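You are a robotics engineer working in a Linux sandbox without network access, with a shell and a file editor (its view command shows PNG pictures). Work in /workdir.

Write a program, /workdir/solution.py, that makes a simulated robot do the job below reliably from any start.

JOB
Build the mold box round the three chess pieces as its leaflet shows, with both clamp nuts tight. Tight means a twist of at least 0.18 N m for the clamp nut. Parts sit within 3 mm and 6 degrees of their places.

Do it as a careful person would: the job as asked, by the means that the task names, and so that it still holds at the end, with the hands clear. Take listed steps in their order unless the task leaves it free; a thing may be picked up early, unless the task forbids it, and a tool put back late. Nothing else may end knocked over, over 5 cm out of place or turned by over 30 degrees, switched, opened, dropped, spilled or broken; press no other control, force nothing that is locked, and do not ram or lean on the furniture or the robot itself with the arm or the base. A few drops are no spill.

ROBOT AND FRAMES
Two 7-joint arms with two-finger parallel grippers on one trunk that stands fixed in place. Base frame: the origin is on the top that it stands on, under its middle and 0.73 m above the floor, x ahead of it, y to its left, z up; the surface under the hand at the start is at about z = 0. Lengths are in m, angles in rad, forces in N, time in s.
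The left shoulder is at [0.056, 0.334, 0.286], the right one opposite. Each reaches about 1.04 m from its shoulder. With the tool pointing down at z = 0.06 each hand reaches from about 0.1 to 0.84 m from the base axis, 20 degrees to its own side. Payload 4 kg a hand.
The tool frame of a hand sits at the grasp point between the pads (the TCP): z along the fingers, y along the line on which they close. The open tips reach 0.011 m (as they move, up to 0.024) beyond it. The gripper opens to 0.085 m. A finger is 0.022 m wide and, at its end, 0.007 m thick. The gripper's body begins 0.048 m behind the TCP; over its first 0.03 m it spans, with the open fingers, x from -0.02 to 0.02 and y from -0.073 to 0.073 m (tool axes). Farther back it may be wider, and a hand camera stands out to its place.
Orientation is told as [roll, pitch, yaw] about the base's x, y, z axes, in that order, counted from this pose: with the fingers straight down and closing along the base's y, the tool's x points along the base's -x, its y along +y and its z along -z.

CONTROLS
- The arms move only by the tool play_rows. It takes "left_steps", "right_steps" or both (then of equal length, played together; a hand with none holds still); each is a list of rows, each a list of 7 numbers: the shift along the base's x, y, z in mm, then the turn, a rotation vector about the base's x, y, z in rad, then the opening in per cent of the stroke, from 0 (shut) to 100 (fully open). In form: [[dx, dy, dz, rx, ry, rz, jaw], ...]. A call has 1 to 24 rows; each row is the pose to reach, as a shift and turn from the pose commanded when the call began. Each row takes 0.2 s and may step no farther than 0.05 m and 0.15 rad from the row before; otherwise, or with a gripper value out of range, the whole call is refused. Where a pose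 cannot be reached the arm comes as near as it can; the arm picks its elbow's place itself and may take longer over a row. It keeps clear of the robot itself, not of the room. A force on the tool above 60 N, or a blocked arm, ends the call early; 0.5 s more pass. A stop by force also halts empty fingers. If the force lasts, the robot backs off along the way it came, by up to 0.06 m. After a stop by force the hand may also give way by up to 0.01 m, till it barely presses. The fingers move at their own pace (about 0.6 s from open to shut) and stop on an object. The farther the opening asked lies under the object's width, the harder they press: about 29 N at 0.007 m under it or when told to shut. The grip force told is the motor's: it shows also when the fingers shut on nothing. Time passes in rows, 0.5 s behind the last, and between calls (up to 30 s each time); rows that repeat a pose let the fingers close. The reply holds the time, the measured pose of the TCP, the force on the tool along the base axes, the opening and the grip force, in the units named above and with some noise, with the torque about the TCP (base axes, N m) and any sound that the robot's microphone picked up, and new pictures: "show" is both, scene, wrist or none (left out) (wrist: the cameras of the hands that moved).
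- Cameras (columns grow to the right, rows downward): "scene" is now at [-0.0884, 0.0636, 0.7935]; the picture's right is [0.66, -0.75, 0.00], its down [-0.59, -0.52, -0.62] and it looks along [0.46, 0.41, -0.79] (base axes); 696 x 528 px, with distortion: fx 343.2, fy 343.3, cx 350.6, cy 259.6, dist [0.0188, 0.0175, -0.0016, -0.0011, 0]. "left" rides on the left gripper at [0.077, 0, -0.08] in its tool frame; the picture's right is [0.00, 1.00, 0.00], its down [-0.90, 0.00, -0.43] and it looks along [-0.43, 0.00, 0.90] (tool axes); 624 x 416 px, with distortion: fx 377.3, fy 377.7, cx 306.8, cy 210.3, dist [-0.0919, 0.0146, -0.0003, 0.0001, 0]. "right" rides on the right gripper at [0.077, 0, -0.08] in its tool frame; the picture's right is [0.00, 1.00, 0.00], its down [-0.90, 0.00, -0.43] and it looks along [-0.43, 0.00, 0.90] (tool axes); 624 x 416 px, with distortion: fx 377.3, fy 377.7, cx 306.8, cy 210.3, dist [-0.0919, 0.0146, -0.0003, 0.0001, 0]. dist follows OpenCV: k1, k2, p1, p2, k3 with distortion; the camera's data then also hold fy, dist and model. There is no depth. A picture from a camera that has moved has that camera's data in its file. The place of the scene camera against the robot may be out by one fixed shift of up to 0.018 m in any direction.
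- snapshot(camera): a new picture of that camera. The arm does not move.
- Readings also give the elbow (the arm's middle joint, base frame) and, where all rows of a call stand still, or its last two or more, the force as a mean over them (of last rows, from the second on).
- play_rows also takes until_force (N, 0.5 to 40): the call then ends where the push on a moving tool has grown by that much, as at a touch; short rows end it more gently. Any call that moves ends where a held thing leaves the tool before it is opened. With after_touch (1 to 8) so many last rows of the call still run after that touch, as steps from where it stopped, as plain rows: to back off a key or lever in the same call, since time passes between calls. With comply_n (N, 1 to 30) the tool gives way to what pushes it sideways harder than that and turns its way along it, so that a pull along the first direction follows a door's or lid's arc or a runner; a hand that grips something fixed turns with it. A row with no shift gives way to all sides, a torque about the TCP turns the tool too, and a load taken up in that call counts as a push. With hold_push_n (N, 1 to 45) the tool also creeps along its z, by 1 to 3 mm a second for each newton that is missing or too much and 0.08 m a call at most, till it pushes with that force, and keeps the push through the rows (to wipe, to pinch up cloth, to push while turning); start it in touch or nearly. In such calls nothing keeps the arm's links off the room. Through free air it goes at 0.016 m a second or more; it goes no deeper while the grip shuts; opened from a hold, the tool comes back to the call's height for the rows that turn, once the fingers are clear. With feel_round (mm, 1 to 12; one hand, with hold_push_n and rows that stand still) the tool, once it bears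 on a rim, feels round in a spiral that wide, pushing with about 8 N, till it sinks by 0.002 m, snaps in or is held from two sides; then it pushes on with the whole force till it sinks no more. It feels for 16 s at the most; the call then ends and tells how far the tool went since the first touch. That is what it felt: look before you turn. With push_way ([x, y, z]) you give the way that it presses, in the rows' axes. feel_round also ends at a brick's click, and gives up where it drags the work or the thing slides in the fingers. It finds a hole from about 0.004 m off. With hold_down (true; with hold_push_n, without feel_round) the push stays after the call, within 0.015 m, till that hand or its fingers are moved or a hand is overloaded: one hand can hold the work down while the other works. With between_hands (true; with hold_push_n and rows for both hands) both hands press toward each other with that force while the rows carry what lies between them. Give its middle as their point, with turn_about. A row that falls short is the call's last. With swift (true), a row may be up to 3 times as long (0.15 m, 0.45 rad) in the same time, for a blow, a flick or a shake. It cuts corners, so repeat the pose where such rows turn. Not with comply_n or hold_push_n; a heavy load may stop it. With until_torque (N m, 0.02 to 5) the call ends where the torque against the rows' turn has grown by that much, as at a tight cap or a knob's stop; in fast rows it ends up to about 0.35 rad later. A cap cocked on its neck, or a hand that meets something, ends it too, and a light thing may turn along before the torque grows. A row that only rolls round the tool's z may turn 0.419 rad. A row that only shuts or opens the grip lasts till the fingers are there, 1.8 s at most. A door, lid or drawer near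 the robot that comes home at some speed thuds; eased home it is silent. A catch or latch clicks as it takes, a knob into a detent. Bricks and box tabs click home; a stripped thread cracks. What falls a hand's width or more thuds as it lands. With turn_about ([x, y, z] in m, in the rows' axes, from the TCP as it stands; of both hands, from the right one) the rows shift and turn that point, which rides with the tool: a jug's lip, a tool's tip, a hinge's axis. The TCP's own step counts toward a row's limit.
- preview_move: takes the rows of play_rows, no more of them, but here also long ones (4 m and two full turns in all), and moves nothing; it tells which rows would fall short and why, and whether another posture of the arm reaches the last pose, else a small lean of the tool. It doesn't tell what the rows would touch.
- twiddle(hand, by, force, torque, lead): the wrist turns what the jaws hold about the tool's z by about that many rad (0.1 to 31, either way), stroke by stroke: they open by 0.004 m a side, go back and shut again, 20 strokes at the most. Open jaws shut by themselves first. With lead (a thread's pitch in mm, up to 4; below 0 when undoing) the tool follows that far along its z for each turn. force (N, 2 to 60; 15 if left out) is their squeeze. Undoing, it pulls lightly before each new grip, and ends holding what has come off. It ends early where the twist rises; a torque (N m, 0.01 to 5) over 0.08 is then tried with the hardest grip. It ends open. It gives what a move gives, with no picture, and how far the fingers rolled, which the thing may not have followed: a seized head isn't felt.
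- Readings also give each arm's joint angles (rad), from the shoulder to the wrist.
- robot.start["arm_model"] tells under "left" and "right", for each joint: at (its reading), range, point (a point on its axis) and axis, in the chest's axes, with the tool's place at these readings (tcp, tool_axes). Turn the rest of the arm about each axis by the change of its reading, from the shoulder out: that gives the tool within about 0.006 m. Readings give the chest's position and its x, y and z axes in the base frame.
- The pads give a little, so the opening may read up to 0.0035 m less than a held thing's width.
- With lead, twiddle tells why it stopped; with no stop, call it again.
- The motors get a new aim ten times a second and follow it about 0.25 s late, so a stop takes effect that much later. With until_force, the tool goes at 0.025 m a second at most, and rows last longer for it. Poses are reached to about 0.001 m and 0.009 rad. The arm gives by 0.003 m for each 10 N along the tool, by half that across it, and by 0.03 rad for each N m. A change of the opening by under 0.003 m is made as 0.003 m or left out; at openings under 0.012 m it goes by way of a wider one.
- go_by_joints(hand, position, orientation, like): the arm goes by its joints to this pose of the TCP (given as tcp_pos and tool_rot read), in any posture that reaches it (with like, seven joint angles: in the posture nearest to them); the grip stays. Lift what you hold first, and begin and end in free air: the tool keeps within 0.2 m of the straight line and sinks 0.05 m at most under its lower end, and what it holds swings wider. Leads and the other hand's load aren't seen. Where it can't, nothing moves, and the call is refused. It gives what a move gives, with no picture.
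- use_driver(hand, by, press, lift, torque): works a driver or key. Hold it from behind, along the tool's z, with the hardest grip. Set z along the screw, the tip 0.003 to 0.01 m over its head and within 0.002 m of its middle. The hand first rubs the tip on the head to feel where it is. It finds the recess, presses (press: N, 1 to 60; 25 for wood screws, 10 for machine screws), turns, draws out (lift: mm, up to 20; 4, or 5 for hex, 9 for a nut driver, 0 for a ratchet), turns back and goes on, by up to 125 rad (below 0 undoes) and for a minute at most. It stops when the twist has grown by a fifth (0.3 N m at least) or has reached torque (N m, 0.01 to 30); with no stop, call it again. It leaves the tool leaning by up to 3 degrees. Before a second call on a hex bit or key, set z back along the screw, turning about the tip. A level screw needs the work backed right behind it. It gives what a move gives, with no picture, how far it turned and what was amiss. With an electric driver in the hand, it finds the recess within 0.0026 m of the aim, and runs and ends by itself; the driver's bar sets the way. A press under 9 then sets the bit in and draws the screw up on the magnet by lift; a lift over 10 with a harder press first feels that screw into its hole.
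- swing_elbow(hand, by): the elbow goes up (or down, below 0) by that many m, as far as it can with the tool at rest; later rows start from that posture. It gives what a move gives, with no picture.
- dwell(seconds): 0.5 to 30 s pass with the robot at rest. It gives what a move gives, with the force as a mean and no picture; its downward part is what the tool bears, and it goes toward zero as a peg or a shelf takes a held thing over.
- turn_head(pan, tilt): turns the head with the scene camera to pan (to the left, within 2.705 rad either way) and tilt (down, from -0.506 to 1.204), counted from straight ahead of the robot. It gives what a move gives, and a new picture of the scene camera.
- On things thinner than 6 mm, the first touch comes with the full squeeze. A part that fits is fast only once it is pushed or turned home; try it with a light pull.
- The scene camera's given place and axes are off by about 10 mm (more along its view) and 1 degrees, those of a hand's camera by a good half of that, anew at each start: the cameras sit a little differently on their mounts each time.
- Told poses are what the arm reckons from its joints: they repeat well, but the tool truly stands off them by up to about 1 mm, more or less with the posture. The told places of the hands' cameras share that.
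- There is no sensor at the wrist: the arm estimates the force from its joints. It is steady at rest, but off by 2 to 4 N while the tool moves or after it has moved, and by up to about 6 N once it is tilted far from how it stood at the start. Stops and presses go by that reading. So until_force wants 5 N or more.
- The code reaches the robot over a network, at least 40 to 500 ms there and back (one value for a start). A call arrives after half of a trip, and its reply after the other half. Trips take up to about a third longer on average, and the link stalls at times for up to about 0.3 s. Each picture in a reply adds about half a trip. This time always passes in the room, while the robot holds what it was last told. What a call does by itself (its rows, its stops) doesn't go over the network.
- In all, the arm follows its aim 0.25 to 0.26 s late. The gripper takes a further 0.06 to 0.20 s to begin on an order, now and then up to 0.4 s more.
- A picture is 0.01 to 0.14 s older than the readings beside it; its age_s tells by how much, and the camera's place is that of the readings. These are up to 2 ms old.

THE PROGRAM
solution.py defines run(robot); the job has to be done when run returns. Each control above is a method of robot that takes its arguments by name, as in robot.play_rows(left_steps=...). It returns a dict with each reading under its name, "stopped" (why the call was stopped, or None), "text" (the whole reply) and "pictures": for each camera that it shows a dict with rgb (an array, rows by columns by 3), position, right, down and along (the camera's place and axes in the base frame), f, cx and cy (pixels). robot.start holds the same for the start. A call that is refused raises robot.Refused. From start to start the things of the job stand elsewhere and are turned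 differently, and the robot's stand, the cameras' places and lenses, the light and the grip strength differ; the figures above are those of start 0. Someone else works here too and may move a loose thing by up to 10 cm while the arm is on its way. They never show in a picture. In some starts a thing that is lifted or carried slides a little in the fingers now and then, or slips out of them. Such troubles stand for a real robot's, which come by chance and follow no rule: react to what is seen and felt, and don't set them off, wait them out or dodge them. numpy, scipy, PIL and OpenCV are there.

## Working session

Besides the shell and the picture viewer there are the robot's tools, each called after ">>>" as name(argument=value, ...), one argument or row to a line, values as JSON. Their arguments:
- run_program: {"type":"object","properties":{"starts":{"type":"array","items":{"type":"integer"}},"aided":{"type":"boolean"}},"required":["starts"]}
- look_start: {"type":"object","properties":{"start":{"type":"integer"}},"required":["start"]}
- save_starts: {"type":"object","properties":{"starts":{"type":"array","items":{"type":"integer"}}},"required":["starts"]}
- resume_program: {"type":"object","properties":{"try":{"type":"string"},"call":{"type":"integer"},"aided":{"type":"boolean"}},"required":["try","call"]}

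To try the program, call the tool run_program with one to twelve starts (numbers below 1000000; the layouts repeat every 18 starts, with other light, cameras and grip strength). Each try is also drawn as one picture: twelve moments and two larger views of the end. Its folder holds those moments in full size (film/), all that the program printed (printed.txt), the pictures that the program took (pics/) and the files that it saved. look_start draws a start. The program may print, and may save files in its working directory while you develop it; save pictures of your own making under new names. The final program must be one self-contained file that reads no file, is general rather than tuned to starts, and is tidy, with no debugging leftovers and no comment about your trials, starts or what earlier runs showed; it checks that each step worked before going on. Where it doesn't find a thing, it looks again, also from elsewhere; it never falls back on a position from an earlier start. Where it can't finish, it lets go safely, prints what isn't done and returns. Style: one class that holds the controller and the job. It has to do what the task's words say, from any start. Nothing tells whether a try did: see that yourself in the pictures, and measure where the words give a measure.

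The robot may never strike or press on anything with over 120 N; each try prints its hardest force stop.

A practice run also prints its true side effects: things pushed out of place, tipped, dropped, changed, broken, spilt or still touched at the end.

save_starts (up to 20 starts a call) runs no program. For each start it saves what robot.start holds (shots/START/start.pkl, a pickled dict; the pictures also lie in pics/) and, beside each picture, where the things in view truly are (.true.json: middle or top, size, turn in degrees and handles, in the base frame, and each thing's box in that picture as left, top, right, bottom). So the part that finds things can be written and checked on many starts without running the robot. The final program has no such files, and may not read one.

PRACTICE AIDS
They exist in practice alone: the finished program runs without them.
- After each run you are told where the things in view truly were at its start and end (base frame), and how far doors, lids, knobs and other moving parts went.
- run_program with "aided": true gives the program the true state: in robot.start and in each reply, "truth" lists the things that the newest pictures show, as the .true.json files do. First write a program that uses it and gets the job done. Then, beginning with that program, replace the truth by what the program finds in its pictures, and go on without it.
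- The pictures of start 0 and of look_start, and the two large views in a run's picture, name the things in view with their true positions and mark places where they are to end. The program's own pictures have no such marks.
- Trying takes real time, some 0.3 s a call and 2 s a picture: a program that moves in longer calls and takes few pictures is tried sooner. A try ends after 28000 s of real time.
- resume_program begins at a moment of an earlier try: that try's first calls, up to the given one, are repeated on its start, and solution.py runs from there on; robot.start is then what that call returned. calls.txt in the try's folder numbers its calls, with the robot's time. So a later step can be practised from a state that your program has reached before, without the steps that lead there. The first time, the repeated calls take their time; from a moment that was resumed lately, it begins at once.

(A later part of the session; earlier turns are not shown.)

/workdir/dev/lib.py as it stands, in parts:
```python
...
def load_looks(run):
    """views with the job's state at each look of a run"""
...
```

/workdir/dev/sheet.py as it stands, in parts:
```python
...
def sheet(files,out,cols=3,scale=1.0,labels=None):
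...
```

```bash
cd /workdir && sed -n 2,125p runs/013_start5/printed.txt | grep -v "unwind\|find_base" | cut -c1-210
```

```text
[ 12 t45 c6 w42] travel left [0.407 0.134 0.171] [-0.    0.3   0.94] J [ 0.01  0.48 -0.39  1.82 -0.14  0.97  1.92]
[ 16 t55 c7 w50] travel left [ 0.312 -0.028  0.181] [ 0.    0.31 -2.6 ] J [ 1.38  0.47  0.3   1.75  0.2   0.97 -1.76]
[ 19 t61 c7 w55] travel left [ 0.37  -0.024  0.191] [ 0.    0.31 -1.42] J [ 1.15  0.69  0.39  1.32 -0.08  1.42 -2.52]
[ 21 t67 c7 w61] travel left [0.337 0.108 0.201] [0.   0.3  2.51] J [ 0.52  0.07 -0.17  2.23  0.05  0.54 -0.09]
[ 24 t75 c8 w69] travel left [0.424 0.063 0.211] [-0.    0.3   0.15] J [ 0.3   0.62 -0.35  1.4  -0.    1.37  2.38]
[ 31 t99 c8 w90] travel right [ 0.388 -0.043  0.171] [-0.    0.3  -1.03] J [ 0.38  0.47 -0.16  1.79 -0.3   0.92  1.78]
[ 34 t107 c9 w98] travel right [0.333 0.1   0.181] [ 0.    0.3  -2.99] J [ 1.25  0.48  0.14  1.7   0.25  0.8  -1.13]
[ 36 t111 c9 w103] travel right [0.366 0.073 0.191] [0.   0.31 1.72] J [ 1.29  0.76  0.5   1.22 -0.11  1.44 -2.27]
[ 40 t124 c10 w115] travel right [0.43  0.08  0.201] [-0.    0.3   0.15] J [ 0.6   0.89 -0.37  0.9   0.09  1.61  2.41]
[ 41 t124 c10 w116] mounts {'left': '[ 2.4 -4.4  2.4] [-0.5  0.3  0.1]', 'right': '[-0.8  3.6 14.5] [-0.6  0.1 -0.2]'}
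[ 41 t124 c10 w116]    leaflet [456.  52.   0.] [  0.   0. -84.] False err [-30.   -0.9  -0.5] yaw 10 tilt 0
[ 41 t124 c10 w116]    leaflet [ 480. -608.    0.] [  0.   0. -88.] False err [  -5.6 -667.6   -0.5] yaw 6 tilt 0
[ 41 t124 c10 w116]    base [373.  52.   0.] [   0.     0.  -104.6] False err [-0.  -0.  -0.5] yaw 0 tilt 0
[ 42 t128 c10 w118] travel right [0.233 0.043 0.231] [ 0.    0.31 -0.24] J [ 0.64  0.43 -0.4   1.66 -0.13  1.18  1.93]
[ 44 t132 c11 w122] travel right [0.173 0.007 0.231] [ 0.    0.31 -1.81] J [ 0.9   0.02 -0.31  2.16 -0.06  0.65  0.17]
[ 46 t136 c11 w127] travel right [0.343 0.216 0.231] [ 0.    0.3  -2.21] J [ 1.1   0.58 -0.04  1.36  0.1   0.91 -0.25]
[ 48 t140 c11 w131] travel right [0.398 0.214 0.231] [-0.    0.3  -1.03] J [ 0.67  0.83 -0.49  0.98  0.09  1.26  1.09]
[ 51 t150 c16 w144] travel right [0.213 0.023 0.321] [ 0.    0.3  -0.64] J [ 0.99  0.17  0.09  1.67 -0.33  1.33  1.7 ]
[ 52 t150 c16 w145] scan [0.173 0.052 0.   ]
[ 53 t154 c16 w148] travel right [0.25  0.003 0.323] [ 0.   -0.6   0.15] J [ 1.38  0.05 -0.13  1.93  0.66  1.12  1.5 ]
[ 54 t154 c16 w150] scan [0.573 0.052 0.   ]
[ 56 t160 c16 w155] travel right [ 0.38  -0.237  0.321] [ 0.    0.31 -1.42] J [ 0.5   0.08  0.55  1.79 -0.35  1.36  1.85]
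[ 57 t160 c17 w156] scan [ 0.373 -0.188  0.   ]
[ 57 t160 c17 w157]    leaflet [456.  52.   0.] [  0.   0. -84.] False 
[ 57 t160 c17 w157]    leaflet [ 483.4 -634.9    0. ] [ -1.2  -1.2 -90.1] False 
[ 57 t160 c17 w157]    base [373.  52.   0.] [   0.     0.  -104.6] False err [-0.  -0.  -0.5] yaw 0 tilt 0
[ 57 t160 c17 w157]    frame [184.2  54.1  11.8] [-10.5  -1.2  82.6] False err [-0.6  0.1 -0.3] yaw 180 tilt 11
[ 57 t160 c17 w157]    rack [373.8 264.7  -0.1] [-0.1 -0.  -0. ] False 
[ 57 t160 c17 w157]    short wall [373.4 203.6   3.8] [-0.1 -0.  -0.6] False err [-1.6 -1.4 -0.2] yaw -1 tilt 0
[ 57 t160 c17 w157]    long wall [373.9 243.6   3.7] [-0.1 -0.  -0.6] False err [-1.2 -1.4 -0.3] yaw -1 tilt 0
[ 57 t160 c17 w157]    short wall [374.3 283.6   3.7] [-0.1 -0.  -0.6] False err [-0.7 -1.4 -0.3] yaw -1 tilt 0
[ 57 t160 c17 w157]    long wall [374.7 323.6   3.6] [-0.1 -0.  -0.6] False err [-0.3 -1.4 -0.4] yaw -1 tilt 0
[ 57 t160 c17 w157]    bishop [ 358.6 -187.7   -0.1] [-0.  0. -0.] False err [-0.4  0.3 -0.6] yaw 122 tilt 0
[ 57 t160 c17 w157]    post [ 257.8 -105.1   -0. ] [ 0.  -0.  97.3] True err [-1.2 -0.1 -0.5] yaw 0 tilt 0
[ 57 t160 c17 w157]    post [ 250.3 -146.5   -0. ] [ -0.   -0.  148.8] False err [-0.7  0.5 -0.5] yaw 89 tilt 0
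[ 57 t160 c17 w157]    post [ 278.  -208.8   -0. ] [  0.   -0.  -22.9] False err [-1.   0.2 -0.5] yaw 1 tilt 0
[ 57 t160 c17 w157]    nut [212.5 243.5  -0.3] [-0. -0. -0.] False err [-0.5  0.5 -0.3] yaw -29 tilt 0
[ 57 t160 c17 w157]    nut [184.5 327.3  -0.1] [-0. -0. -0.] False err [-0.5  1.3 -0.1] yaw -1 tilt 0
[ 57 t160 c17 w157]    post [ 489.4 -200.7   -0. ] [  -0.    0. -132.] False err [-0.6  0.3 -0.5] yaw 2 tilt 0
[ 57 t160 c17 w157]    rook [ 434.9 -290.1   -0. ] [-0. -0. -0.] False err [-2.1 -0.1 -1.5] yaw -94 tilt 0
[ 57 t160 c17 w157]    pawn [ 231.2 -242.4   -0. ] [-0.  0.  0.] False err [-0.8  0.6  0.2] yaw 52 tilt 0
[ 57 t160 c18 w157] plan rook (np.float64(0.63), ('right', np.float64(0.0), 17), array([ 0.435, -0.29 ]), array([-0.039,  0.   ]))
[ 59 t167 c18 w162] travel right [ 0.435 -0.29   0.166] [ 0.    0.   -1.83] J [ 0.43  0.35  0.42  1.96 -0.19  0.87  1.4 ]
[ 60 t167 c18 w163] measure rook True [ 435.4 -290.2   -0. ] [ 0.  0. -0.] err [-1.6 -0.2 -1.5] yaw -94 tilt 0
[ 60 t167 c19 w164] plan rook (np.float64(0.6), ('right', np.float64(0.0), 17), array([ 0.435, -0.29 ]), array([-0.039,  0.   ]))
[ 63 t174 c19 w170]   shows rook True [ 0.3 -0.7  0.3] err [-1.3 -0.9 -1.2] yaw -94 tilt 0
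[ 66 t181 c19 w178] picked rook width 0.027 grip [-0.7  0.1 54.3] [179.7   0.2  74.9]
[ 67 t185 c19 w184] travel right [0.383 0.09  0.166] [-0.01  0.   -1.3 ] J [ 1.01  0.64  0.18  1.43 -0.12  1.08  1.02]
[ 68 t185 c19 w185]   base [372.8  52.   -0. ] [  -0.     0.1 -104.7] 0.99 320 0.18 err [-0.2 -0.1 -0.5] yaw 0 tilt 0
[ 68 t185 c19 w185]   grip [ 0.1  0.  54.2] [179.6   0.2  74.9] 0.95 128 0.33 w 0.027 err [-0.1  0.1 -0.8] yaw -94 tilt 0
[ 70 t188 c19 w191]   base [372.9  51.8  -0.5] [  -0.1    0.1 -104.7] 0.99 248 0.19 err [-0.1 -0.3 -1. ] yaw 0 tilt 0
[ 70 t188 c19 w191]   grip [-0.  -0.1 54.6] [179.7   0.2  74.9] 0.63 126 0.81 w 0.027 err [-0.7  0.6  8.9] yaw -85 tilt 0
[ 72 t190 c19 w196]    stopped play_rows stopped in row 3 (right hand): the force on the tool changed by as much as was asked; the commanded pose now lies on the row's line, as far along as the tool got [0.3841
[ 73 t192 c19 w231]    feel ht tool went since the first touch: [-0.0008, -0.0012, -0.0005] | chest position: [-0.0, 0.0, 0.2858] | chest axes: [[1.0, 0.0, 0.0001], [0.0, 1.0, 0.0], [-0.0001, 0.0, 1.0]] | head 
[ 74 t209 c19 w234]    stopped play_rows stopped in row 3 (right hand): the force on the tool changed by as much as was asked; the commanded pose now lies on the row's line, as far along as the tool got [0.3836
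[ 76 t214 c20 w240]   base [373.7  51.7  -0.3] [  -0.     0.1 -105. ] 0.98 324 0.2 err [-0.3 -0.3 -0.8] yaw -0 tilt 0
[ 76 t214 c20 w240]   grip [ 2.4 -0.4 56.6] [179.7   0.2  74.9] 0.82 137 0.61 w 0.027 err [-0.6  2.5  6.4] yaw -85 tilt 0
[ 78 t217 c20 w246]   base [373.7  51.7  -0.5] [  -0.1    0.1 -105.1] 1.0 249 0.16 err [-0.3 -0.4 -1. ] yaw -0 tilt 0
[ 78 t217 c20 w246]   grip [-0.5 -0.5 54.6] [179.7   0.2  74.9] 0.7 127 0.75 w 0.027 err [-0.4  0.3  8.2] yaw -85 tilt 0
[ 80 t219 c20 w250]    stopped play_rows stopped in row 4 (right hand): the force on the tool changed by as much as was asked; the commanded pose now lies on the row's line, as far along as the tool got [0.3846
[ 81 t221 c20 w283]    feel ight tool went since the first touch: [0.0002, 0.0007, -0.0004] | chest position: [-0.0, 0.0, 0.2858] | chest axes: [[1.0, 0.0, 0.0001], [0.0, 1.0, 0.0], [-0.0001, 0.0, 1.0]] | head 
[ 82 t238 c20 w286]    stopped play_rows stopped in row 3 (right hand): the force on the tool changed by as much as was asked; the commanded pose now lies on the row's line, as far along as the tool got [0.3848
[ 84 t243 c20 w292]   base [373.7  51.6  -0.1] [  -0.     0.1 -105.1] 0.98 325 0.21 err [-0.3 -0.5 -0.6] yaw -0 tilt 0
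[ 84 t243 c20 w292]   grip [ 1.7 -0.9 56.6] [179.7   0.2  74.9] 0.87 135 0.51 w 0.027 err [-1.3  2.3  5.6] yaw -86 tilt 1
[ 86 t246 c20 w298]   base [374.   51.8  -0.4] [  -0.1    0.1 -105.1] 0.99 252 0.18 err [ 0.  -0.3 -0.9] yaw -0 tilt 0
[ 86 t246 c20 w298]   grip [-1.  -0.2 54.4] [179.7   0.2  74.9] 0.66 127 0.77 w 0.027 err [-0.1 -0.4  7.8] yaw -86 tilt 1
[ 88 t248 c20 w304]    stopped play_rows stopped in row 3 (right hand): the force on the tool changed by as much as was asked; the commanded pose now lies on the row's line, as far along as the tool got [0.3848
[ 89 t250 c20 w338]    feel ght tool went since the first touch: [0.0006, -0.0001, -0.0008] | chest position: [-0.0, 0.0, 0.2858] | chest axes: [[1.0, 0.0, 0.0001], [0.0, 1.0, 0.0], [-0.0001, 0.0, 1.0]] | head 
[ 90 t267 c20 w341]    stopped play_rows stopped in row 3 (right hand): the force on the tool changed by as much as was asked; the commanded pose now lies on the row's line, as far along as the tool got [0.3856
the rook did not go into its seat
[ 92 t276 c20 w352] travel right [ 0.436 -0.29   0.166] [-0.    0.   -1.83] J [ 0.29  0.34  0.25  1.95 -0.12  0.86  1.33]
[ 93 t276 c20 w353]   grip [ 1.7 -0.9 56.2] [179.7   0.2  74.9] 0.95 134 0.36 w 0.027 err [-0.   2.6  5. ] yaw -87 tilt 1
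[ 95 t280 c20 w363]    stopped play_rows stopped in row 8 (right hand): the force on the tool changed by as much as was asked; the commanded pose now lies on the row's line, as far along as the tool got [0.4367
[ 97 t287 c20 w367] set down [ 435.4 -290.2   -0. ] [ 0.  0. -0.]
[ 98 t290 c21 w370] travel right [0.381 0.003 0.201] [ 0.    0.31 -1.42] J [ 0.59  0.38 -0.05  1.81 -0.34  0.84  1.3 ]
[ 99 t290 c21 w371]   base [374.3  52.    0. ] [  -0.     0.  -105.4] 1.0 410 0.14 err [-0.7  1.  -0.5] yaw -0 tilt 0
[ 99 t290 c21 w371] inspected
[ 99 t290 c21 w372] plan rook (np.float64(0.61), ('right', np.float64(0.0), 16), array([ 0.435, -0.29 ]), array([-0.039,  0.   ]))
[100 t294 c21 w375] travel right [ 0.435 -0.29   0.166] [-0.   -0.   -2.09] J [ 0.33  0.35  0.3   1.95 -0.14  0.86  1.09]
[101 t294 c22 w377] measure rook True [ 435.  -292.9    0. ] [-0.  0.  0.] err [-1.   0.1 -1.5] yaw -86 tilt 0
[101 t294 c23 w377] plan rook (np.float64(0.6), ('right', np.float64(0.0), 16), array([ 0.435, -0.293]), array([-0.039,  0.   ]))
[104 t301 c23 w384]   shows rook True [-0.1 -0.1  0.3] err [-1.1 -0.1 -1.2] yaw -87 tilt 0
[107 t309 c23 w393] picked rook width 0.027 grip [ 0.1 -0.1 54.2] [-179.9   -0.2   59.6]
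[108 t313 c23 w399] travel right [0.385 0.089 0.166] [ 0.    0.   -1.32] J [ 0.95  0.64  0.05  1.42 -0.03  1.08  0.93]
[109 t313 c23 w400]   base [374.1  51.8  -0. ] [  -0.     0.1 -105.4] 0.99 318 0.18 err [-0.9  0.7 -0.5] yaw -0 tilt 0
[109 t313 c23 w400]   grip [ 0.6 -0.3 53.8] [-179.8   -0.2   59.6] 0.94 131 0.3 w 0.027 err [-0.1 -0.6 -0.4] yaw -87 tilt 0
[111 t316 c23 w406]   base [374.5  51.3  -0.4] [  -0.1    0.1 -105.4] 0.99 246 0.17 err [-0.4  0.2 -0.9] yaw -0 tilt 0
[111 t316 c23 w406]   grip [ 0.3 -0.5 53.8] [-179.8   -0.2   59.6] 0.78 130 0.61 w 0.027 err [ 0.5 -0.8 -0.7] yaw -87 tilt 0
[113 t320 c23 w412] inserted rook None [-1.7, 0.4, 6.2]
[116 t324 c23 w417]   base [374.2  51.5  -0.2] [  -0.1    0.1 -105.4] 0.97 335 0.23 err [-0.7  0.4 -0.7] yaw -0 tilt 0
[116 t324 c23 w417] filled [('resin rook', array([-39. ,   0.4,  36. ]), 0, [0.011, 0.06])]
[116 t324 c26 w420] plan bishop (np.float64(0.73), ('right', np.float64(0.0), 15), array([ 0.358, -0.188]), array([0.002, 0.   ]))
[118 t332 c26 w426] travel right [ 0.358 -0.188  0.162] [-0.    0.   -2.36] J [ 0.7   0.26  0.33  2.1  -0.13  0.8   0.48]
[119 t332 c26 w428] measure bishop True [ 358.2 -188.    -0.2] [-0.  0. -0.] err [-0.8  0.  -0.7] yaw 122 tilt 0
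[119 t332 c29 w430] plan bishop (np.float64(0.7), ('right', np.float64(0.0), 14), array([ 0.358, -0.188]), array([0.002, 0.   ]))
[122 t341 c29 w439]   shows bishop False [0. 0. 0.] err [ 50.2 -54.   -0.7] yaw 122 tilt 0
the bishop is not where it was
[124 t346 c29 w443] travel right [0.362 0.003 0.201] [ 0.    0.31 -1.81] J [ 0.76  0.29  0.06  1.94 -0.31  0.68  0.85]
[125 t346 c29 w444]   base [374.4  52.1  -0. ] [  -0.     0.1 -105.4] 1.0 345 0.13 err [-0.6  1.  -0.5] yaw -0 tilt 0
[125 t346 c29 w444] inspected
[125 t346 c31 w447] plan bishop (np.float64(0.71), ('right', np.float64(0.0), 15), array([ 0.358, -0.188]), array([0.002, 0.   ]))
[126 t352 c31 w451] travel right [ 0.358 -0.188  0.162] [-0.   -0.   -2.36] J [ 0.68  0.26  0.3   2.1  -0.11  0.8   0.47]
[127 t352 c32 w453] measure bishop False [ 358.2 -188.    -0.2] [-0.  0. -0.] err [ 50.2 -54.   -0.7] yaw 122 tilt 0
[127 t352 c34 w457] plan bishop (np.float64(0.93), ('right', np.float64(0.0), 12), array([ 0.307, -0.134]), array([0.002, 0.   ]))
[128 t358 c35 w461] travel right [ 0.307 -0.134  0.162] [-0.   -0.   -3.14] J [ 1.03  0.23  0.43  2.15 -0.13  0.78 -0.53]
[129 t358 c35 w465] measure bishop True [ 307.1 -134.    -0.1] [ 0.  0. -0.] err [-0.9 -0.  -0.6] yaw 122 tilt 0
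[129 t358 c38 w470] plan bishop (np.float64(0.89), ('right', np.float64(0.0), 12), array([ 0.307, -0.134]), array([0.002, 0.   ]))
[132 t367 c38 w478]   shows bishop True [-0.3  0.3 -0. ] err [-1.2  0.2 -0.6] yaw 122 tilt 0
[135 t375 c38 w486] picked bishop width 0.0175 grip [ 0.1 -0.5 50.8] [-180.    -0.1   -0.2]
[136 t379 c38 w491] travel right [0.374 0.05  0.163] [ 0.    0.   -1.84] J [ 0.94  0.57  0.09  1.56 -0.06  1.01  0.48]
[137 t379 c38 w493]   base [374.2  51.6   0.1] [  -0.     0.  -105.4] 1.0 265 0.11 err [-0.8  0.6 -0.4] yaw -0 tilt 0
[137 t379 c38 w493]   grip [ 0.6 -0.6 51.1] [-179.9   -0.2   -0.2] 0.92 141 0.32 w 0.0175 err [-0.  -0.5 -0.5] yaw 122 tilt 1
```

```bash
cd /workdir && sed -n 255,305p runs/013_start4/printed.txt | cut -c1-210; echo; sed -n 75,190p runs/013_start2/printed.txt | cut -c1-190 | grep -v scan
```

```text
[299 t653 c69 w763]   base [322.8 574.1   0.6] [ -0.    0.1 -78.4] 0.71 361 0.7 err [0.8 0.  0.1] yaw -0 tilt 0
[299 t653 c69 w763] filled [('long wall', array([-0.6, 36. , 47. ]), 0, [0.016, 0.078])]
[299 t653 c69 w763] plan long wall (np.float64(1.04), ('left', np.float64(0.0), 1), array([0.327, 0.877]), array([ 0.   , -0.036]))
[300 t657 c69 w766] travel left [0.327 0.877 0.181] [-0.    0.    3.14] J [-1.11  0.81  0.03  1.03 -0.03  1.3   1.14]
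[301 t657 c69 w767] measure long wall True [326.5 876.6   4.4] [ 0.  -0.  -0.4] err [1.5 1.6 0.4] yaw -0 tilt 0
[301 t657 c70 w767] plan long wall (np.float64(1.0), ('left', np.float64(0.0), 1), array([0.326, 0.877]), array([ 0.   , -0.036]))
[304 t663 c70 w771]   shows long wall True [0. 0. 0.] err [1.5 1.6 0.4] yaw -0 tilt 0
[307 t668 c70 w776] picked long wall width 0.0047 grip [-0.4 -0.7 69.5] [-179.9    0.1   -0.1]
[308 t672 c70 w780] travel left [0.287 0.566 0.181] [ 0.   -0.    1.77] J [-1.12  0.24 -0.38  2.06  0.12  0.87  2.04]
[309 t672 c70 w781]   base [322.4 573.8   0.4] [  0.    0.1 -78.5] 0.85 258 0.5 err [ 0.4 -0.3 -0.1] yaw -1 tilt 0
[309 t672 c70 w781]   grip [-1.5 -0.1 69.5] [179.9   0.1   0. ] 0.96 232 0.27 w 0.0047 err [ 0.7 -0.3  0.5] yaw -0 tilt 1
[311 t674 c70 w783]   base [322.5 573.8   0.5] [ -0.    0.1 -78.5] 0.81 262 0.58 err [ 0.5 -0.3  0. ] yaw -1 tilt 0
[311 t674 c70 w783]   grip [-0.9 -0.6 69.6] [-179.9    0.1    0.1] 0.97 236 0.22 w 0.0047 err [ 0.6 -0.2  2.9] yaw 0 tilt 1
[313 t676 c70 w797]    stopped play_rows stopped in row 23 (left hand): the force on the tool changed by as much as was asked; the commanded pose now lies on the row's line, as far along as the tool got [0.287,
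[313 t681 c70 w797] inserted long wall None [-0.6, -0.5, 2.4]
[316 t684 c70 w801]   base [322.8 573.8   0.6] [  0.1   0.1 -78.5] 0.78 327 0.64 err [ 0.7 -0.3  0.1] yaw -0 tilt 0
[316 t684 c70 w801] filled [('long wall', array([ -0.7, -37.4,  47. ]), 0, [0.016, 0.078]), ('long wall', array([-1. , 36.2, 47. ]), 0, [0.016, 0.078])]
[316 t684 c72 w803] plan frame (np.float64(1.83), ('left', np.float64(-0.17453292519943295), 3), array([0.181, 0.58 ]), array([0., 0.]))
[318 t693 c72 w808] travel left [0.141 0.583 0.138] [ 0.   -0.17 -1.58] J [-1.    0.3   0.4   2.19 -0.2   0.86 -0.03]
[319 t693 c72 w809] measure frame True [180.  579.9  11.9] [-0.1 -0.1 89.7] err [ 0.  -0.1 -0.1] yaw 180 tilt 0
[319 t693 c74 w811] plan frame (np.float64(1.42), ('left', np.float64(-0.17453292519943295), 3), array([0.18, 0.58]), array([0., 0.]))
[322 t700 c74 w816]   shows frame True [-0.1  0.   0. ] err [-0.1 -0.1 -0.1] yaw 180 tilt 0
[325 t706 c74 w822] picked frame width 0.0161 grip [ 0.2 40.1 20.5] [179.7   9.8   0.2]
[326 t708 c74 w824] travel left [0.283 0.569 0.132] [-0.01 -0.17 -1.36] J [-0.7   0.39  0.32  2.06 -0.32  0.86 -0.55]
[327 t708 c74 w825]   base [322.8 573.4   0.1] [  0.1   0.  -78.8] 0.85 59 0.42 err [ 0.7 -0.6 -0.4] yaw -1 tilt 0
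[327 t708 c74 w825]   grip [ 0.1 39.4 20.9] [179.7   9.6   0.3] 0.99 201 0.14 w 0.0161 err [-0.7  0.  -0.6] yaw -180 tilt 0
[329 t710 c74 w827]   base [324.2 574.   -0. ] [  0.    0.  -80.2] 0.79 57 0.51 err [ 2.1 -0.  -0.5] yaw -2 tilt 0
[329 t710 c74 w828]   grip [-0.2 39.5 20.9] [179.8   9.7   0.3] 0.98 204 0.15 w 0.0161 err [-0.8 -0.8  0. ] yaw -180 tilt 0
[331 t712 c74 w834]    stopped play_rows stopped in row 9 (left hand): the force on the tool changed by as much as was asked; the commanded pose now lies on the row's line, as far along as the tool got [0.2857,
[332 t714 c74 w883]    feel l went since the first touch: [0.0007, -0.0005, -0.0003] | chest position: [0.0, 0.0, 0.2857] | chest axes: [[1.0, 0.0, 0.0001], [0.0, 1.0, 0.0001], [-0.0001, -0.0001, 1.0]] | head p
[333 t731 c74 w886]    stopped play_rows stopped in row 3 (left hand): the force on the tool changed by as much as was asked; the commanded pose now lies on the row's line, as far along as the tool got [0.2869,
[335 t734 c75 w890]   base [321.9 570.3   0.3] [  0.    0.  -80.4] 0.43 44 1.26 err [ 0.9  0.3 -0.2] yaw -1 tilt 0
[338 t740 c75 w896] travel left [0.364 0.545 0.201] [ 0.    0.3  -0.64] J [-0.02  0.4   0.52  1.83  0.1   1.09 -2.04]
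[339 t740 c75 w897]   base [321.  570.7   0.2] [  0.1  -0.  -79.5] 0.78 113 0.53 err [-0.   0.7 -0.3] yaw -0 tilt 0
[340 t744 c75 w901] travel left [0.282 0.567 0.133] [-0.01 -0.17 -1.38] J [-0.82  0.37  0.15  2.06 -0.23  0.84 -0.64]
[341 t744 c75 w901]   base [321.7 570.    0.3] [  0.1   0.  -80. ] 0.88 52 0.34 err [ 0.6  0.  -0.2] yaw -1 tilt 0
[341 t744 c75 w902]   grip [-1.2 39.6 18.6] [178.7  15.4   0.5] 0.98 162 0.19 w 0.0161 err [-0.6 -0.8  0. ] yaw 179 tilt 7
[343 t745 c75 w904]   base [322.6 570.4   0.2] [  0.   -0.  -80.9] 0.85 55 0.44 err [ 1.6  0.4 -0.3] yaw -2 tilt 0
[343 t745 c76 w904]   grip [-1.2 39.6 18.5] [178.5  15.5   0.5] 0.97 175 0.2 w 0.0161 err [ 0.1 -0.1  0.5] yaw 180 tilt 0
[345 t747 c76 w910]    stopped play_rows stopped in row 9 (left hand): the force on the tool changed by as much as was asked; the commanded pose now lies on the row's line, as far along as the tool got [0.2836,
[346 t749 c76 w928]    feel 0.0, 0.0], [0.0, 1.0, 0.0], [0.0, 0.0, 1.0]] | head pan, tilt: [-0.75, 0.998] | stopped in row 2 (left hand): it sank and bears again, or is held from two sides; the commanded pose i
[346 t749 c76 w928]    stopped play_rows stopped in row 2 (left hand): it sank and bears again, or is held from two sides; the commanded pose is now the measured one [0.2806, 0.5693, 0.0953] [-0.3, -0.5, 2.7] 0
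[347 t756 c76 w930] inserted frame None [-0.3, -0.3, 3.3]
[350 t759 c76 w933]   base [320.4 569.8  -0.1] [  0.   -0.  -79.3] 0.92 377 0.32 err [ 0.4 -0.2 -0.6] yaw -0 tilt 0
[350 t759 c76 w934] filled [('top frame', array([-0.1,  0.6, 82. ]), 0, [0.078, 0.086])]
[350 t759 c77 w936] plan nut (np.float64(1.04), ('left', np.float64(0.0), 18), array([0.138, 0.824]), array([-0.102,  0.   ]))
[351 t764 c77 w938] travel left [0.138 0.824 0.141] [ 0.    0.   -1.57] J [-1.27  0.62  0.23  1.57 -0.16  0.97 -0.02]
[352 t764 c78 w939] measure nut True [137.8 822.2  -0.4] [0. 0. 0.] err [-0.2  0.2 -0.4] yaw 147 tilt 0
[352 t764 c79 w941] plan nut (np.float64(1.03), ('left', np.float64(0.0), 17), array([0.138, 0.822]), array([-0.102,  0.   ]))
[355 t772 c79 w946]   shows nut True [-0.3  0.   0.1] err [-0.5  0.2 -0.3] yaw 147 tilt 0
[358 t778 c79 w951] picked nut width 0.026 grip [-1.1  0.7 28.3] [179.9  -0.2  75. ]

[ 97 t272 c26 w272]    post [ 414.1 -150.4   -0. ] [ -0.    0.  -19.2] False err [ 0.1 -0.4 -0.5] yaw -0 tilt 0
[ 97 t272 c26 w272]    nut [211.9 289.6  -0.4] [ 0. -0. -0.] False err [-0.1 -0.4 -0.4] yaw 160 tilt 0
[ 97 t272 c26 w272]    post [139.1 163.2   0. ] [ -0.    0.  120.1] False err [ 0.1  0.2 -0.5] yaw 1 tilt 0
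[ 97 t272 c26 w272]    pawn [78.8 49.9 -0.1] [ 0. -0. -0.] False err [-129.2  229.9    0.1] yaw -164 tilt 0
[ 97 t272 c26 w272]    pawn [ 207.1 -180.3   -0.1] [ 0. -0. -0.] False err [-0.9 -0.3  0.1] yaw -164 tilt 0
[ 97 t272 c26 w272]    post [ 591.5 -175.3    0. ] [  0.   -0.  -39.7] False err [-0.5 -0.3 -0.5] yaw -3 tilt 0
[ 97 t272 c26 w272]    rook [ 112.  -129.8    0. ] [-0.  0. -0.] False err [-1.   0.2 -1.5] yaw 29 tilt 0
[ 97 t272 c27 w273] plan rook (np.float64(0.63), ('left', np.float64(0.0), 2), array([ 0.112, -0.13 ]), array([-0.039,  0.   ]))
[ 99 t282 c27 w280] travel left [ 0.112 -0.13   0.166] [-0.    0.    0.52] J [ 1.2   0.55 -0.39  1.65  0.23  0.99  0.96]
[100 t282 c28 w282] measure rook True [ 112.9 -129.1    0. ] [-0. -0.  0.] err [-0.1  0.9 -1.5] yaw 29 tilt 0
[100 t282 c28 w283] plan rook (np.float64(0.56), ('left', np.float64(0.0), 2), array([ 0.113, -0.129]), array([-0.039,  0.   ]))
[103 t289 c28 w289]   shows rook True [-0.2  0.1 -0. ] err [-0.2  1.  -1.5] yaw 30 tilt 0
[106 t296 c28 w297] picked rook width 0.0262 grip [-0.6 -0.1 54.7] [-179.9   -0.1 -150.1]
[107 t300 c28 w303] travel left [0.382 0.094 0.167] [-0.    0.    1.14] J [ 0.5   0.39 -0.17  1.88  0.08  0.88  1.29]
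[108 t300 c28 w305]   base [385.6  55.4  -0.1] [  0.   -0.1 -84.5] 1.0 308 0.14 err [-0.4  0.4 -0.6] yaw 0 tilt 0
[108 t300 c28 w305]   grip [-0.5  0.9 54.3] [-180.    -0.1 -150.1] 0.93 99 0.33 w 0.0262 err [-0.8  0.6 -0.7] yaw 29 tilt 0
[110 t303 c28 w311]   base [385.1  55.5  -0.3] [ -0.   -0.1 -84.5] 0.99 354 0.19 err [-0.9  0.6 -0.8] yaw 0 tilt 0
[110 t303 c28 w311]   grip [-0.8  0.9 54.4] [-180.    -0.1 -150.1] 0.85 110 0.51 w 0.0262 err [-0.7  0.3 -0.9] yaw 29 tilt 0
[112 t307 c29 w317] inserted rook None [1.2, 0.1, 3.4]
[115 t311 c29 w322]   base [385.2  55.2  -0. ] [ -0.   -0.1 -84.5] 0.99 319 0.2 err [-0.8  0.3 -0.5] yaw 0 tilt 0
[115 t311 c29 w322] filled [('resin rook', array([-37.8,   1.4,  36. ]), 0, [0.011, 0.06])]
[116 t317 c29 w327] travel left [0.343 0.03  0.261] [ 0.    0.31 -2.6 ] J [ 1.33  0.29  0.38  1.73  0.22  1.13 -1.6 ]
[119 t326 c29 w336] travel left [0.234 0.063 0.261] [-0.    0.3   0.15] J [ 0.96  0.2   0.24  1.84 -0.29  1.31  2.38]
[122 t338 c30 w348] unwind left [-1.559  0.22   0.052  1.244 -0.012  1.679  0.012]
[124 t349 c31 w359] unwind right [ 1.669  0.201 -0.045  1.271  0.012  1.67   0.003]
[125 t351 c31 w360] unwind right [ 1.669  0.201 -0.045  1.272  0.012  1.67   0.003]
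[126 t352 c32 w362] unwind right [ 1.669  0.201 -0.045  1.272  0.012  1.669  0.003]
the right hand found no way
[127 t362 c32 w370] unwind right [-1.531  0.22   0.087  1.246 -0.019  1.681  0.014]
[131 t375 c32 w381] travel left [ 0.359 -0.081  0.273] [-0.   -0.6   0.54] J [-1.85 -0.57 -3.04  1.35  0.54  1.37  1.25]
[134 t383 c32 w389] travel left [ 0.345 -0.155  0.261] [0.   0.3  2.51] J [-1.89 -0.46 -2.85  1.47 -0.03  0.94 -0.35]
[137 t391 c33 w397] travel left [0.393 0.246 0.261] [ 0.    0.31 -1.42] J [-2.22 -0.31 -2.48  1.75  0.09  1.27 -2.02]
[140 t405 c33 w410] unwind left [ 1.124  0.199 -0.054  1.272  0.012  1.665  0.002]
[141 t407 c33 w413] travel left [ 0.197 -0.137  0.261] [0.   0.3  1.33] J [ 1.03  0.31 -0.18  1.69 -0.15  0.9   0.7 ]
[144 t416 c34 w421] travel left [0.193 0.246 0.261] [ 0.    0.31 -1.42] J [ 1.08 -0.13  0.18  2.18  0.18  1.35 -2.68]
[146 t422 c34 w426] travel left [ 0.537 -0.173  0.261] [0.   0.31 2.9 ] J [ 0.85  0.81 -0.11  0.82  0.28  1.28 -0.73]
[149 t430 c35 w435] travel left [0.476 0.376 0.286] [ 0.   -0.3  -0.64] J [ 0.13  0.17  0.49  1.81 -0.37  1.05 -1.99]
[152 t438 c36 w445] travel left [0.737 0.067 0.261] [0.   0.31 2.9 ] J [ 0.38  0.86 -0.02  0.72  0.06  1.25 -0.16]
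[155 t449 c37 w455] unwind left [-1.56   0.223  0.047  1.241 -0.012  1.681  0.009]
[158 t459 c37 w463] travel right [ 0.756 -0.225  0.261] [ 0.    0.3  -2.21] J [-0.01  0.9  -0.2   0.66 -0.07  1.39  0.84]
[161 t469 c37 w472] unwind right [-1.543  0.215  0.066  1.251 -0.014  1.674  0.009]
[164 t478 c37 w480] travel left [0.745 0.325 0.261] [0.   0.3  2.51] J [-0.1   0.79 -0.05  0.86 -0.17  1.26  0.74]
[167 t488 c38 w489] unwind left [-1.541  0.218  0.077  1.248 -0.019  1.677  0.014]
[170 t497 c38 w496] travel right [ 0.373 -0.473  0.261] [ 0.    0.31 -1.81] J [-0.93  0.24 -0.31  1.81 -0.23  1.23  2.04]
[173 t507 c39 w505] unwind right [-1.548  0.216  0.066  1.251 -0.019  1.674  0.012]
[176 t516 c39 w512] travel left [0.36  0.578 0.261] [0.   0.3  2.11] J [-1.14  0.33 -0.31  1.68 -0.2   1.25  1.95]
[179 t526 c39 w521] unwind left [-1.538  0.222  0.082  1.244 -0.021  1.681  0.019]
[182 t535 c39 w528] travel right [ 0.173 -0.473  0.261] [ 0.    0.31 -1.81] J [-0.94 -0.07  0.26  2.14 -0.17  1.33  2.57]
[185 t548 c40 w541] unwind right [-1.546  0.215  0.063  1.253 -0.012  1.672  0.009]
[188 t556 c40 w547] travel left [0.16  0.578 0.261] [0.   0.3  2.11] J [-1.24  0.12  0.2   1.94 -0.22  1.33  2.56]
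[192 t566 c41 w557] travel left [ 0.372 -0.268  0.273] [ 0.   -0.59 -0.64] J [-1.74 -0.6  -2.77  1.34  0.1   0.71  2.58]
[196 t578 c42 w568] travel left [0.536 0.528 0.261] [ 0.    0.3  -2.99] J [-3.04 -0.45 -2.27  1.63 -0.58  1.    0.8 ]
[199 t586 c42 w574] travel left [0.415 0.095 0.201] [-0.    0.3   0.94] J [-2.54 -0.46 -2.74  1.71 -0.49  1.18  2.2 ]
[203 t599 c43 w585] travel left [0.233 0.043 0.201] [ 0.    0.31 -0.24] J [-1.54 -0.65 -1.9   1.8  -0.64  1.49 -3.06]
[207 t613 c44 w596] travel left [ 0.465 -0.108  0.224] [-0.   -0.6   0.94] J [-2.06 -0.95 -3.03  0.78  0.45  1.65  1.18]
go_by_joints was refused: it found no way there; nothing moved
[212 t624 c44 w605] travel left [ 0.345 -0.155  0.201] [0.   0.3  2.51] J [-1.86 -0.53 -2.8   1.57 -0.09  0.78 -0.32]
[215 t633 c45 w613] travel left [0.393 0.246 0.201] [ 0.    0.31 -1.42] J [-2.53 -0.34 -2.87  1.87  0.2   1.1  -2.17]
[218 t647 c46 w624] unwind left [ 1.059  0.199 -0.028  1.271  0.002  1.667  0.009]
[219 t650 c46 w626] travel left [ 0.215 -0.145  0.201] [-0.    0.3   0.94] J [ 0.89  0.48 -0.29  1.67 -0.17  0.87  1.18]
[222 t660 c46 w634] travel left [0.193 0.246 0.201] [ 0.    0.31 -1.42] J [ 1.31 -0.03  0.44  2.33  0.18  1.1  -2.69]
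[224 t665 c47 w638] travel left [ 0.537 -0.173  0.201] [0.   0.31 2.9 ] J [ 0.91  0.83  0.05  0.97  0.17  1.1  -0.71]
[227 t674 c48 w645] travel left [0.535 0.378 0.229] [-0.   -0.29 -1.03] J [ 0.03  0.43  0.46  1.65 -0.54  1.12 -1.47]
[230 t682 c48 w652] travel left [0.737 0.067 0.201] [0.   0.31 2.9 ] J [ 0.42  0.88  0.1   0.87 -0.05  1.09 -0.11]
[233 t694 c49 w661] unwind left [-1.529  0.223  0.093  1.241 -0.021  1.682  0.014]
[237 t706 c50 w670] travel right [ 0.756 -0.225  0.201] [ 0.    0.3  -2.21] J [ 0.01  0.91 -0.08  0.83 -0.18  1.22  0.92]
[240 t716 c50 w677] unwind right [-1.555  0.216  0.056  1.251 -0.014  1.676  0.007]
[243 t725 c50 w683] travel left [0.745 0.325 0.201] [0.   0.3  2.51] J [-0.22  0.85 -0.33  0.99  0.07  1.09  0.64]
[246 t735 c51 w691] unwind left [-1.532  0.218  0.084  1.246 -0.017  1.677  0.01 ]
[249 t744 c51 w696] travel right [ 0.373 -0.473  0.201] [ 0.    0.31 -1.81] J [-0.93  0.32 -0.32  1.92 -0.22  1.04  2.07]
[252 t755 c52 w703] unwind right [-1.538  0.216  0.079  1.251 -0.021  1.676  0.012]
[255 t763 c52 w708] travel left [0.36  0.578 0.201] [0.   0.3  2.11] J [-1.15  0.4  -0.33  1.79 -0.18  1.06  1.97]
[258 t772 c53 w715] travel left [ 0.25  -0.336  0.187] [0.   0.6  0.94] J [ 1.01  0.84 -0.09  1.14 -0.59  0.97  1.43]
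[263 t790 c53 w728] travel left [0.145 0.565 0.201] [0.   0.3  2.51] J [-0.4   0.76  1.84  2.19 -0.74  1.6  -3.05]
[265 t795 c55 w733] unwind left [-0.632  0.894  2.105  1.6   -0.805  2.047 -3.061]
[269 t814 c55 w744] travel left [ 0.422 -0.305  0.224] [ 0.   -0.59 -0.64] J [ 1.39  0.76  0.43  1.22 -0.03  0.67  2.65]
[273 t827 c55 w753] travel left [0.537 0.547 0.201] [0.   0.31 2.9 ] J [-0.29  0.48  0.39  1.67 -0.53  0.89  1.17]
no bishop was found
[275 t832 c56 w757] travel left [0.415 0.095 0.201] [-0.    0.3   0.94] J [ 0.22  0.44 -0.22  1.71 -0.23  1.07  1.9 ]
[276 t832 c56 w757]   base [385.5  55.3   0. ] [  0.    0.  -84.5] 1.0 441 0.24 err [-0.5  0.3 -0.5] yaw 1 tilt 0
```

```bash
cd /workdir && cat dev/lib.py dev/sheet.py; ls runs/013_start3/pics | tail -8; ls runs/012_start0/pics | sed -n 60,110p | tr '\n' ' '
```

```text
import glob,json,pickle,sys,time
sys.path.insert(0,'/workdir/dev')
exec(''.join(open(f).read() for f in sorted(glob.glob('/workdir/src/*.py'))))
from sheet import sheet
np.set_printoptions(precision=4,suppress=True,linewidth=200)
def load_pic(path):
    p=json.load(open(path[:-4]+'.json')); p['rgb']=cv2.imread(path)[...,::-1].copy(); return p
def draw(view,bodies,others=(),scale=2,crop=False,size=400):
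    os_=[outline(view,m,p,list(others)) for m,p in bodies]
    px=np.vstack([o.pixels for o in os_]+[np.zeros((0,2))])
    im=np.clip(view.rgb[...,::-1],0,255).astype('u1')
    if crop and len(px):
        c=(px.max(0)+px.min(0))/2; s=max(40,np.ptp(px,axis=0).max()*0.6); scale=size/2/s
        im=cv2.warpAffine(im,np.array([[scale,0,size/2-c[0]*scale],[0,scale,size/2-c[1]*scale]]),(size,size),flags=cv2.INTER_CUBIC); px=(px-c)*scale+size/2
    else:
        im=cv2.resize(im,None,fx=scale,fy=scale,interpolation=cv2.INTER_CUBIC); px=(px+0.5)*scale-0.5
    for p in px: cv2.circle(im,tuple(np.round(p).astype(int)),1 if scale>1.3 else 0,(0,0,255),-1)
    return im
def show(pose): return f'{np.round(pose[:3,3]*1000,1)} {np.round(np.degrees(Rotation.from_matrix(pose[:3,:3]).as_euler("xyz")),1)}'
def load_view(path):
    p=load_pic(path); return view_of(p,colour_cast(p['rgb']))
def load_looks(run):
    """views with the job's state at each look of a run"""
    run=glob.glob(f'/workdir/runs/{run}*')[0]
    out=[]; f=open(f'{run}/looks.pkl','rb')
    pics={p[:-5]+'.png':json.load(open(p))['position'] for p in sorted(glob.glob(f'{run}/pics/*.json')) if 'true' not in p}
    used=set()
    while True:
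        try: s=pickle.load(f)
        except EOFError: break
        c=[p for p,q in pics.items() if np.abs(np.array(q)-s['told'][:3,3]).max()<1e-6 and s['camera'] in p.split('/')[-1]]
        s['file']=([p for p in c if p not in used and '/000_' not in p] or c)[0]; used.add(s['file']); out.append(s)
    return out
def view_at(s):
    v=view_of(load_pic(s['file']),s['cast']); v.pose=s['pose']; v.camera=s['camera']
    assert np.abs(v.told-s['told']).max()<1e-3
    if s['camera'] in HANDS: v.fingers=[(finger_mesh(s['width']),s['tool'])]
    return v
def job_at(s,start=7):
    J=MoldBoxBuilder(SimpleNamespace(start=pickle.load(open(f'/workdir/shots/{start%18}/start.pkl','rb'))))
    J.things=[SimpleNamespace(**t) for t in s['things']]; J.base=(J.known('base')+[None])[0]
    if s['camera'] in HANDS:
        h=s['camera']; J.active=h; J.load=s['load'] and SimpleNamespace(**s['load'])
        J.readings[h+'_tcp_pos']=s['tool'][:3,3]; J.readings[h+'_tool_rot']=tool_angles(s['tool']); J.readings[h+'_gripper_width']=s['width']
    return J
import cv2,numpy as np,sys
def sheet(files,out,cols=3,scale=1.0,labels=None):
    ims=[cv2.imread(f) if isinstance(f,str) else f for f in files]
    h=max(i.shape[0] for i in ims);w=max(i.shape[1] for i in ims)
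    rows=(len(ims)+cols-1)//cols
    S=np.zeros((rows*h,cols*w,3),np.uint8)
    for k,i in enumerate(ims):
        i=i.copy()
        lab=labels[k] if labels else (files[k][-28:] if isinstance(files[k],str) else str(k))
        cv2.putText(i,lab,(3,14),0,0.5,(0,0,0),3);cv2.putText(i,lab,(3,14),0,0.5,(0,255,255),1)
        S[k//cols*h:k//cols*h+i.shape[0],k%cols*w:k%cols*w+i.shape[1]]=i
    if scale!=1:S=cv2.resize(S,None,fx=scale,fy=scale,interpolation=cv2.INTER_AREA if scale<1 else cv2.INTER_CUBIC)
    cv2.imwrite(out,S)
if __name__=='__main__':
    sheet(sys.argv[4:],sys.argv[1],int(sys.argv[2]),float(sys.argv[3]))
251_left.json
251_left.png
256_left.json
256_left.png
258_left.json
258_left.png
260_left.json
260_left.png
1014_left.png 1016_left.json 1016_left.png 1018_left.json 1018_left.png 1021_left.json 1021_left.png 1025_left.json 1025_left.png 1029_left.json 1029_left.png 1031_left.json 1031_left.png 1035_left.json 1035_left.png 1039_left.json 1039_left.png 103_left.json 103_left.png 1042_left.json 1042_left.png 1046_left.json 1046_left.png 1048_left.json 1048_left.png 1050_left.json 1050_left.png 1053_left.json 1053_left.png 1055_left.json 1055_left.png 1059_left.json 1059_left.png 1061_left.json 1061_left.png 1065_left.json 1065_left.png 1074_left.json 1074_left.png 1080_left.json 1080_left.png 1084_left.json 1084_left.png 1087_left.json 1087_left.png 1091_left.json 1091_left.png 1095_left.json 1095_left.png 1099_left.json 1099_left.png 
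```

```bash
cd /workdir/dev && python - <<'E'
from lib import *
L=load_looks('013_start3'); fs=[s['file'] for s in L[-4:]]
L0=load_looks('012_start0')
f0=[s['file'] for s in L0 if s['n'] in (141,204,215)]
L15=load_looks('013_start15')
sheet(fs[1:]+f0,'../v/a.png',3,1.0)
sheet([s['file'] for s in L15 if s['camera']=='scene']+[L15[-1]['file'],L15[-2]['file']],'../v/b.png',3,0.8)
E
```

```text
(no output)
```

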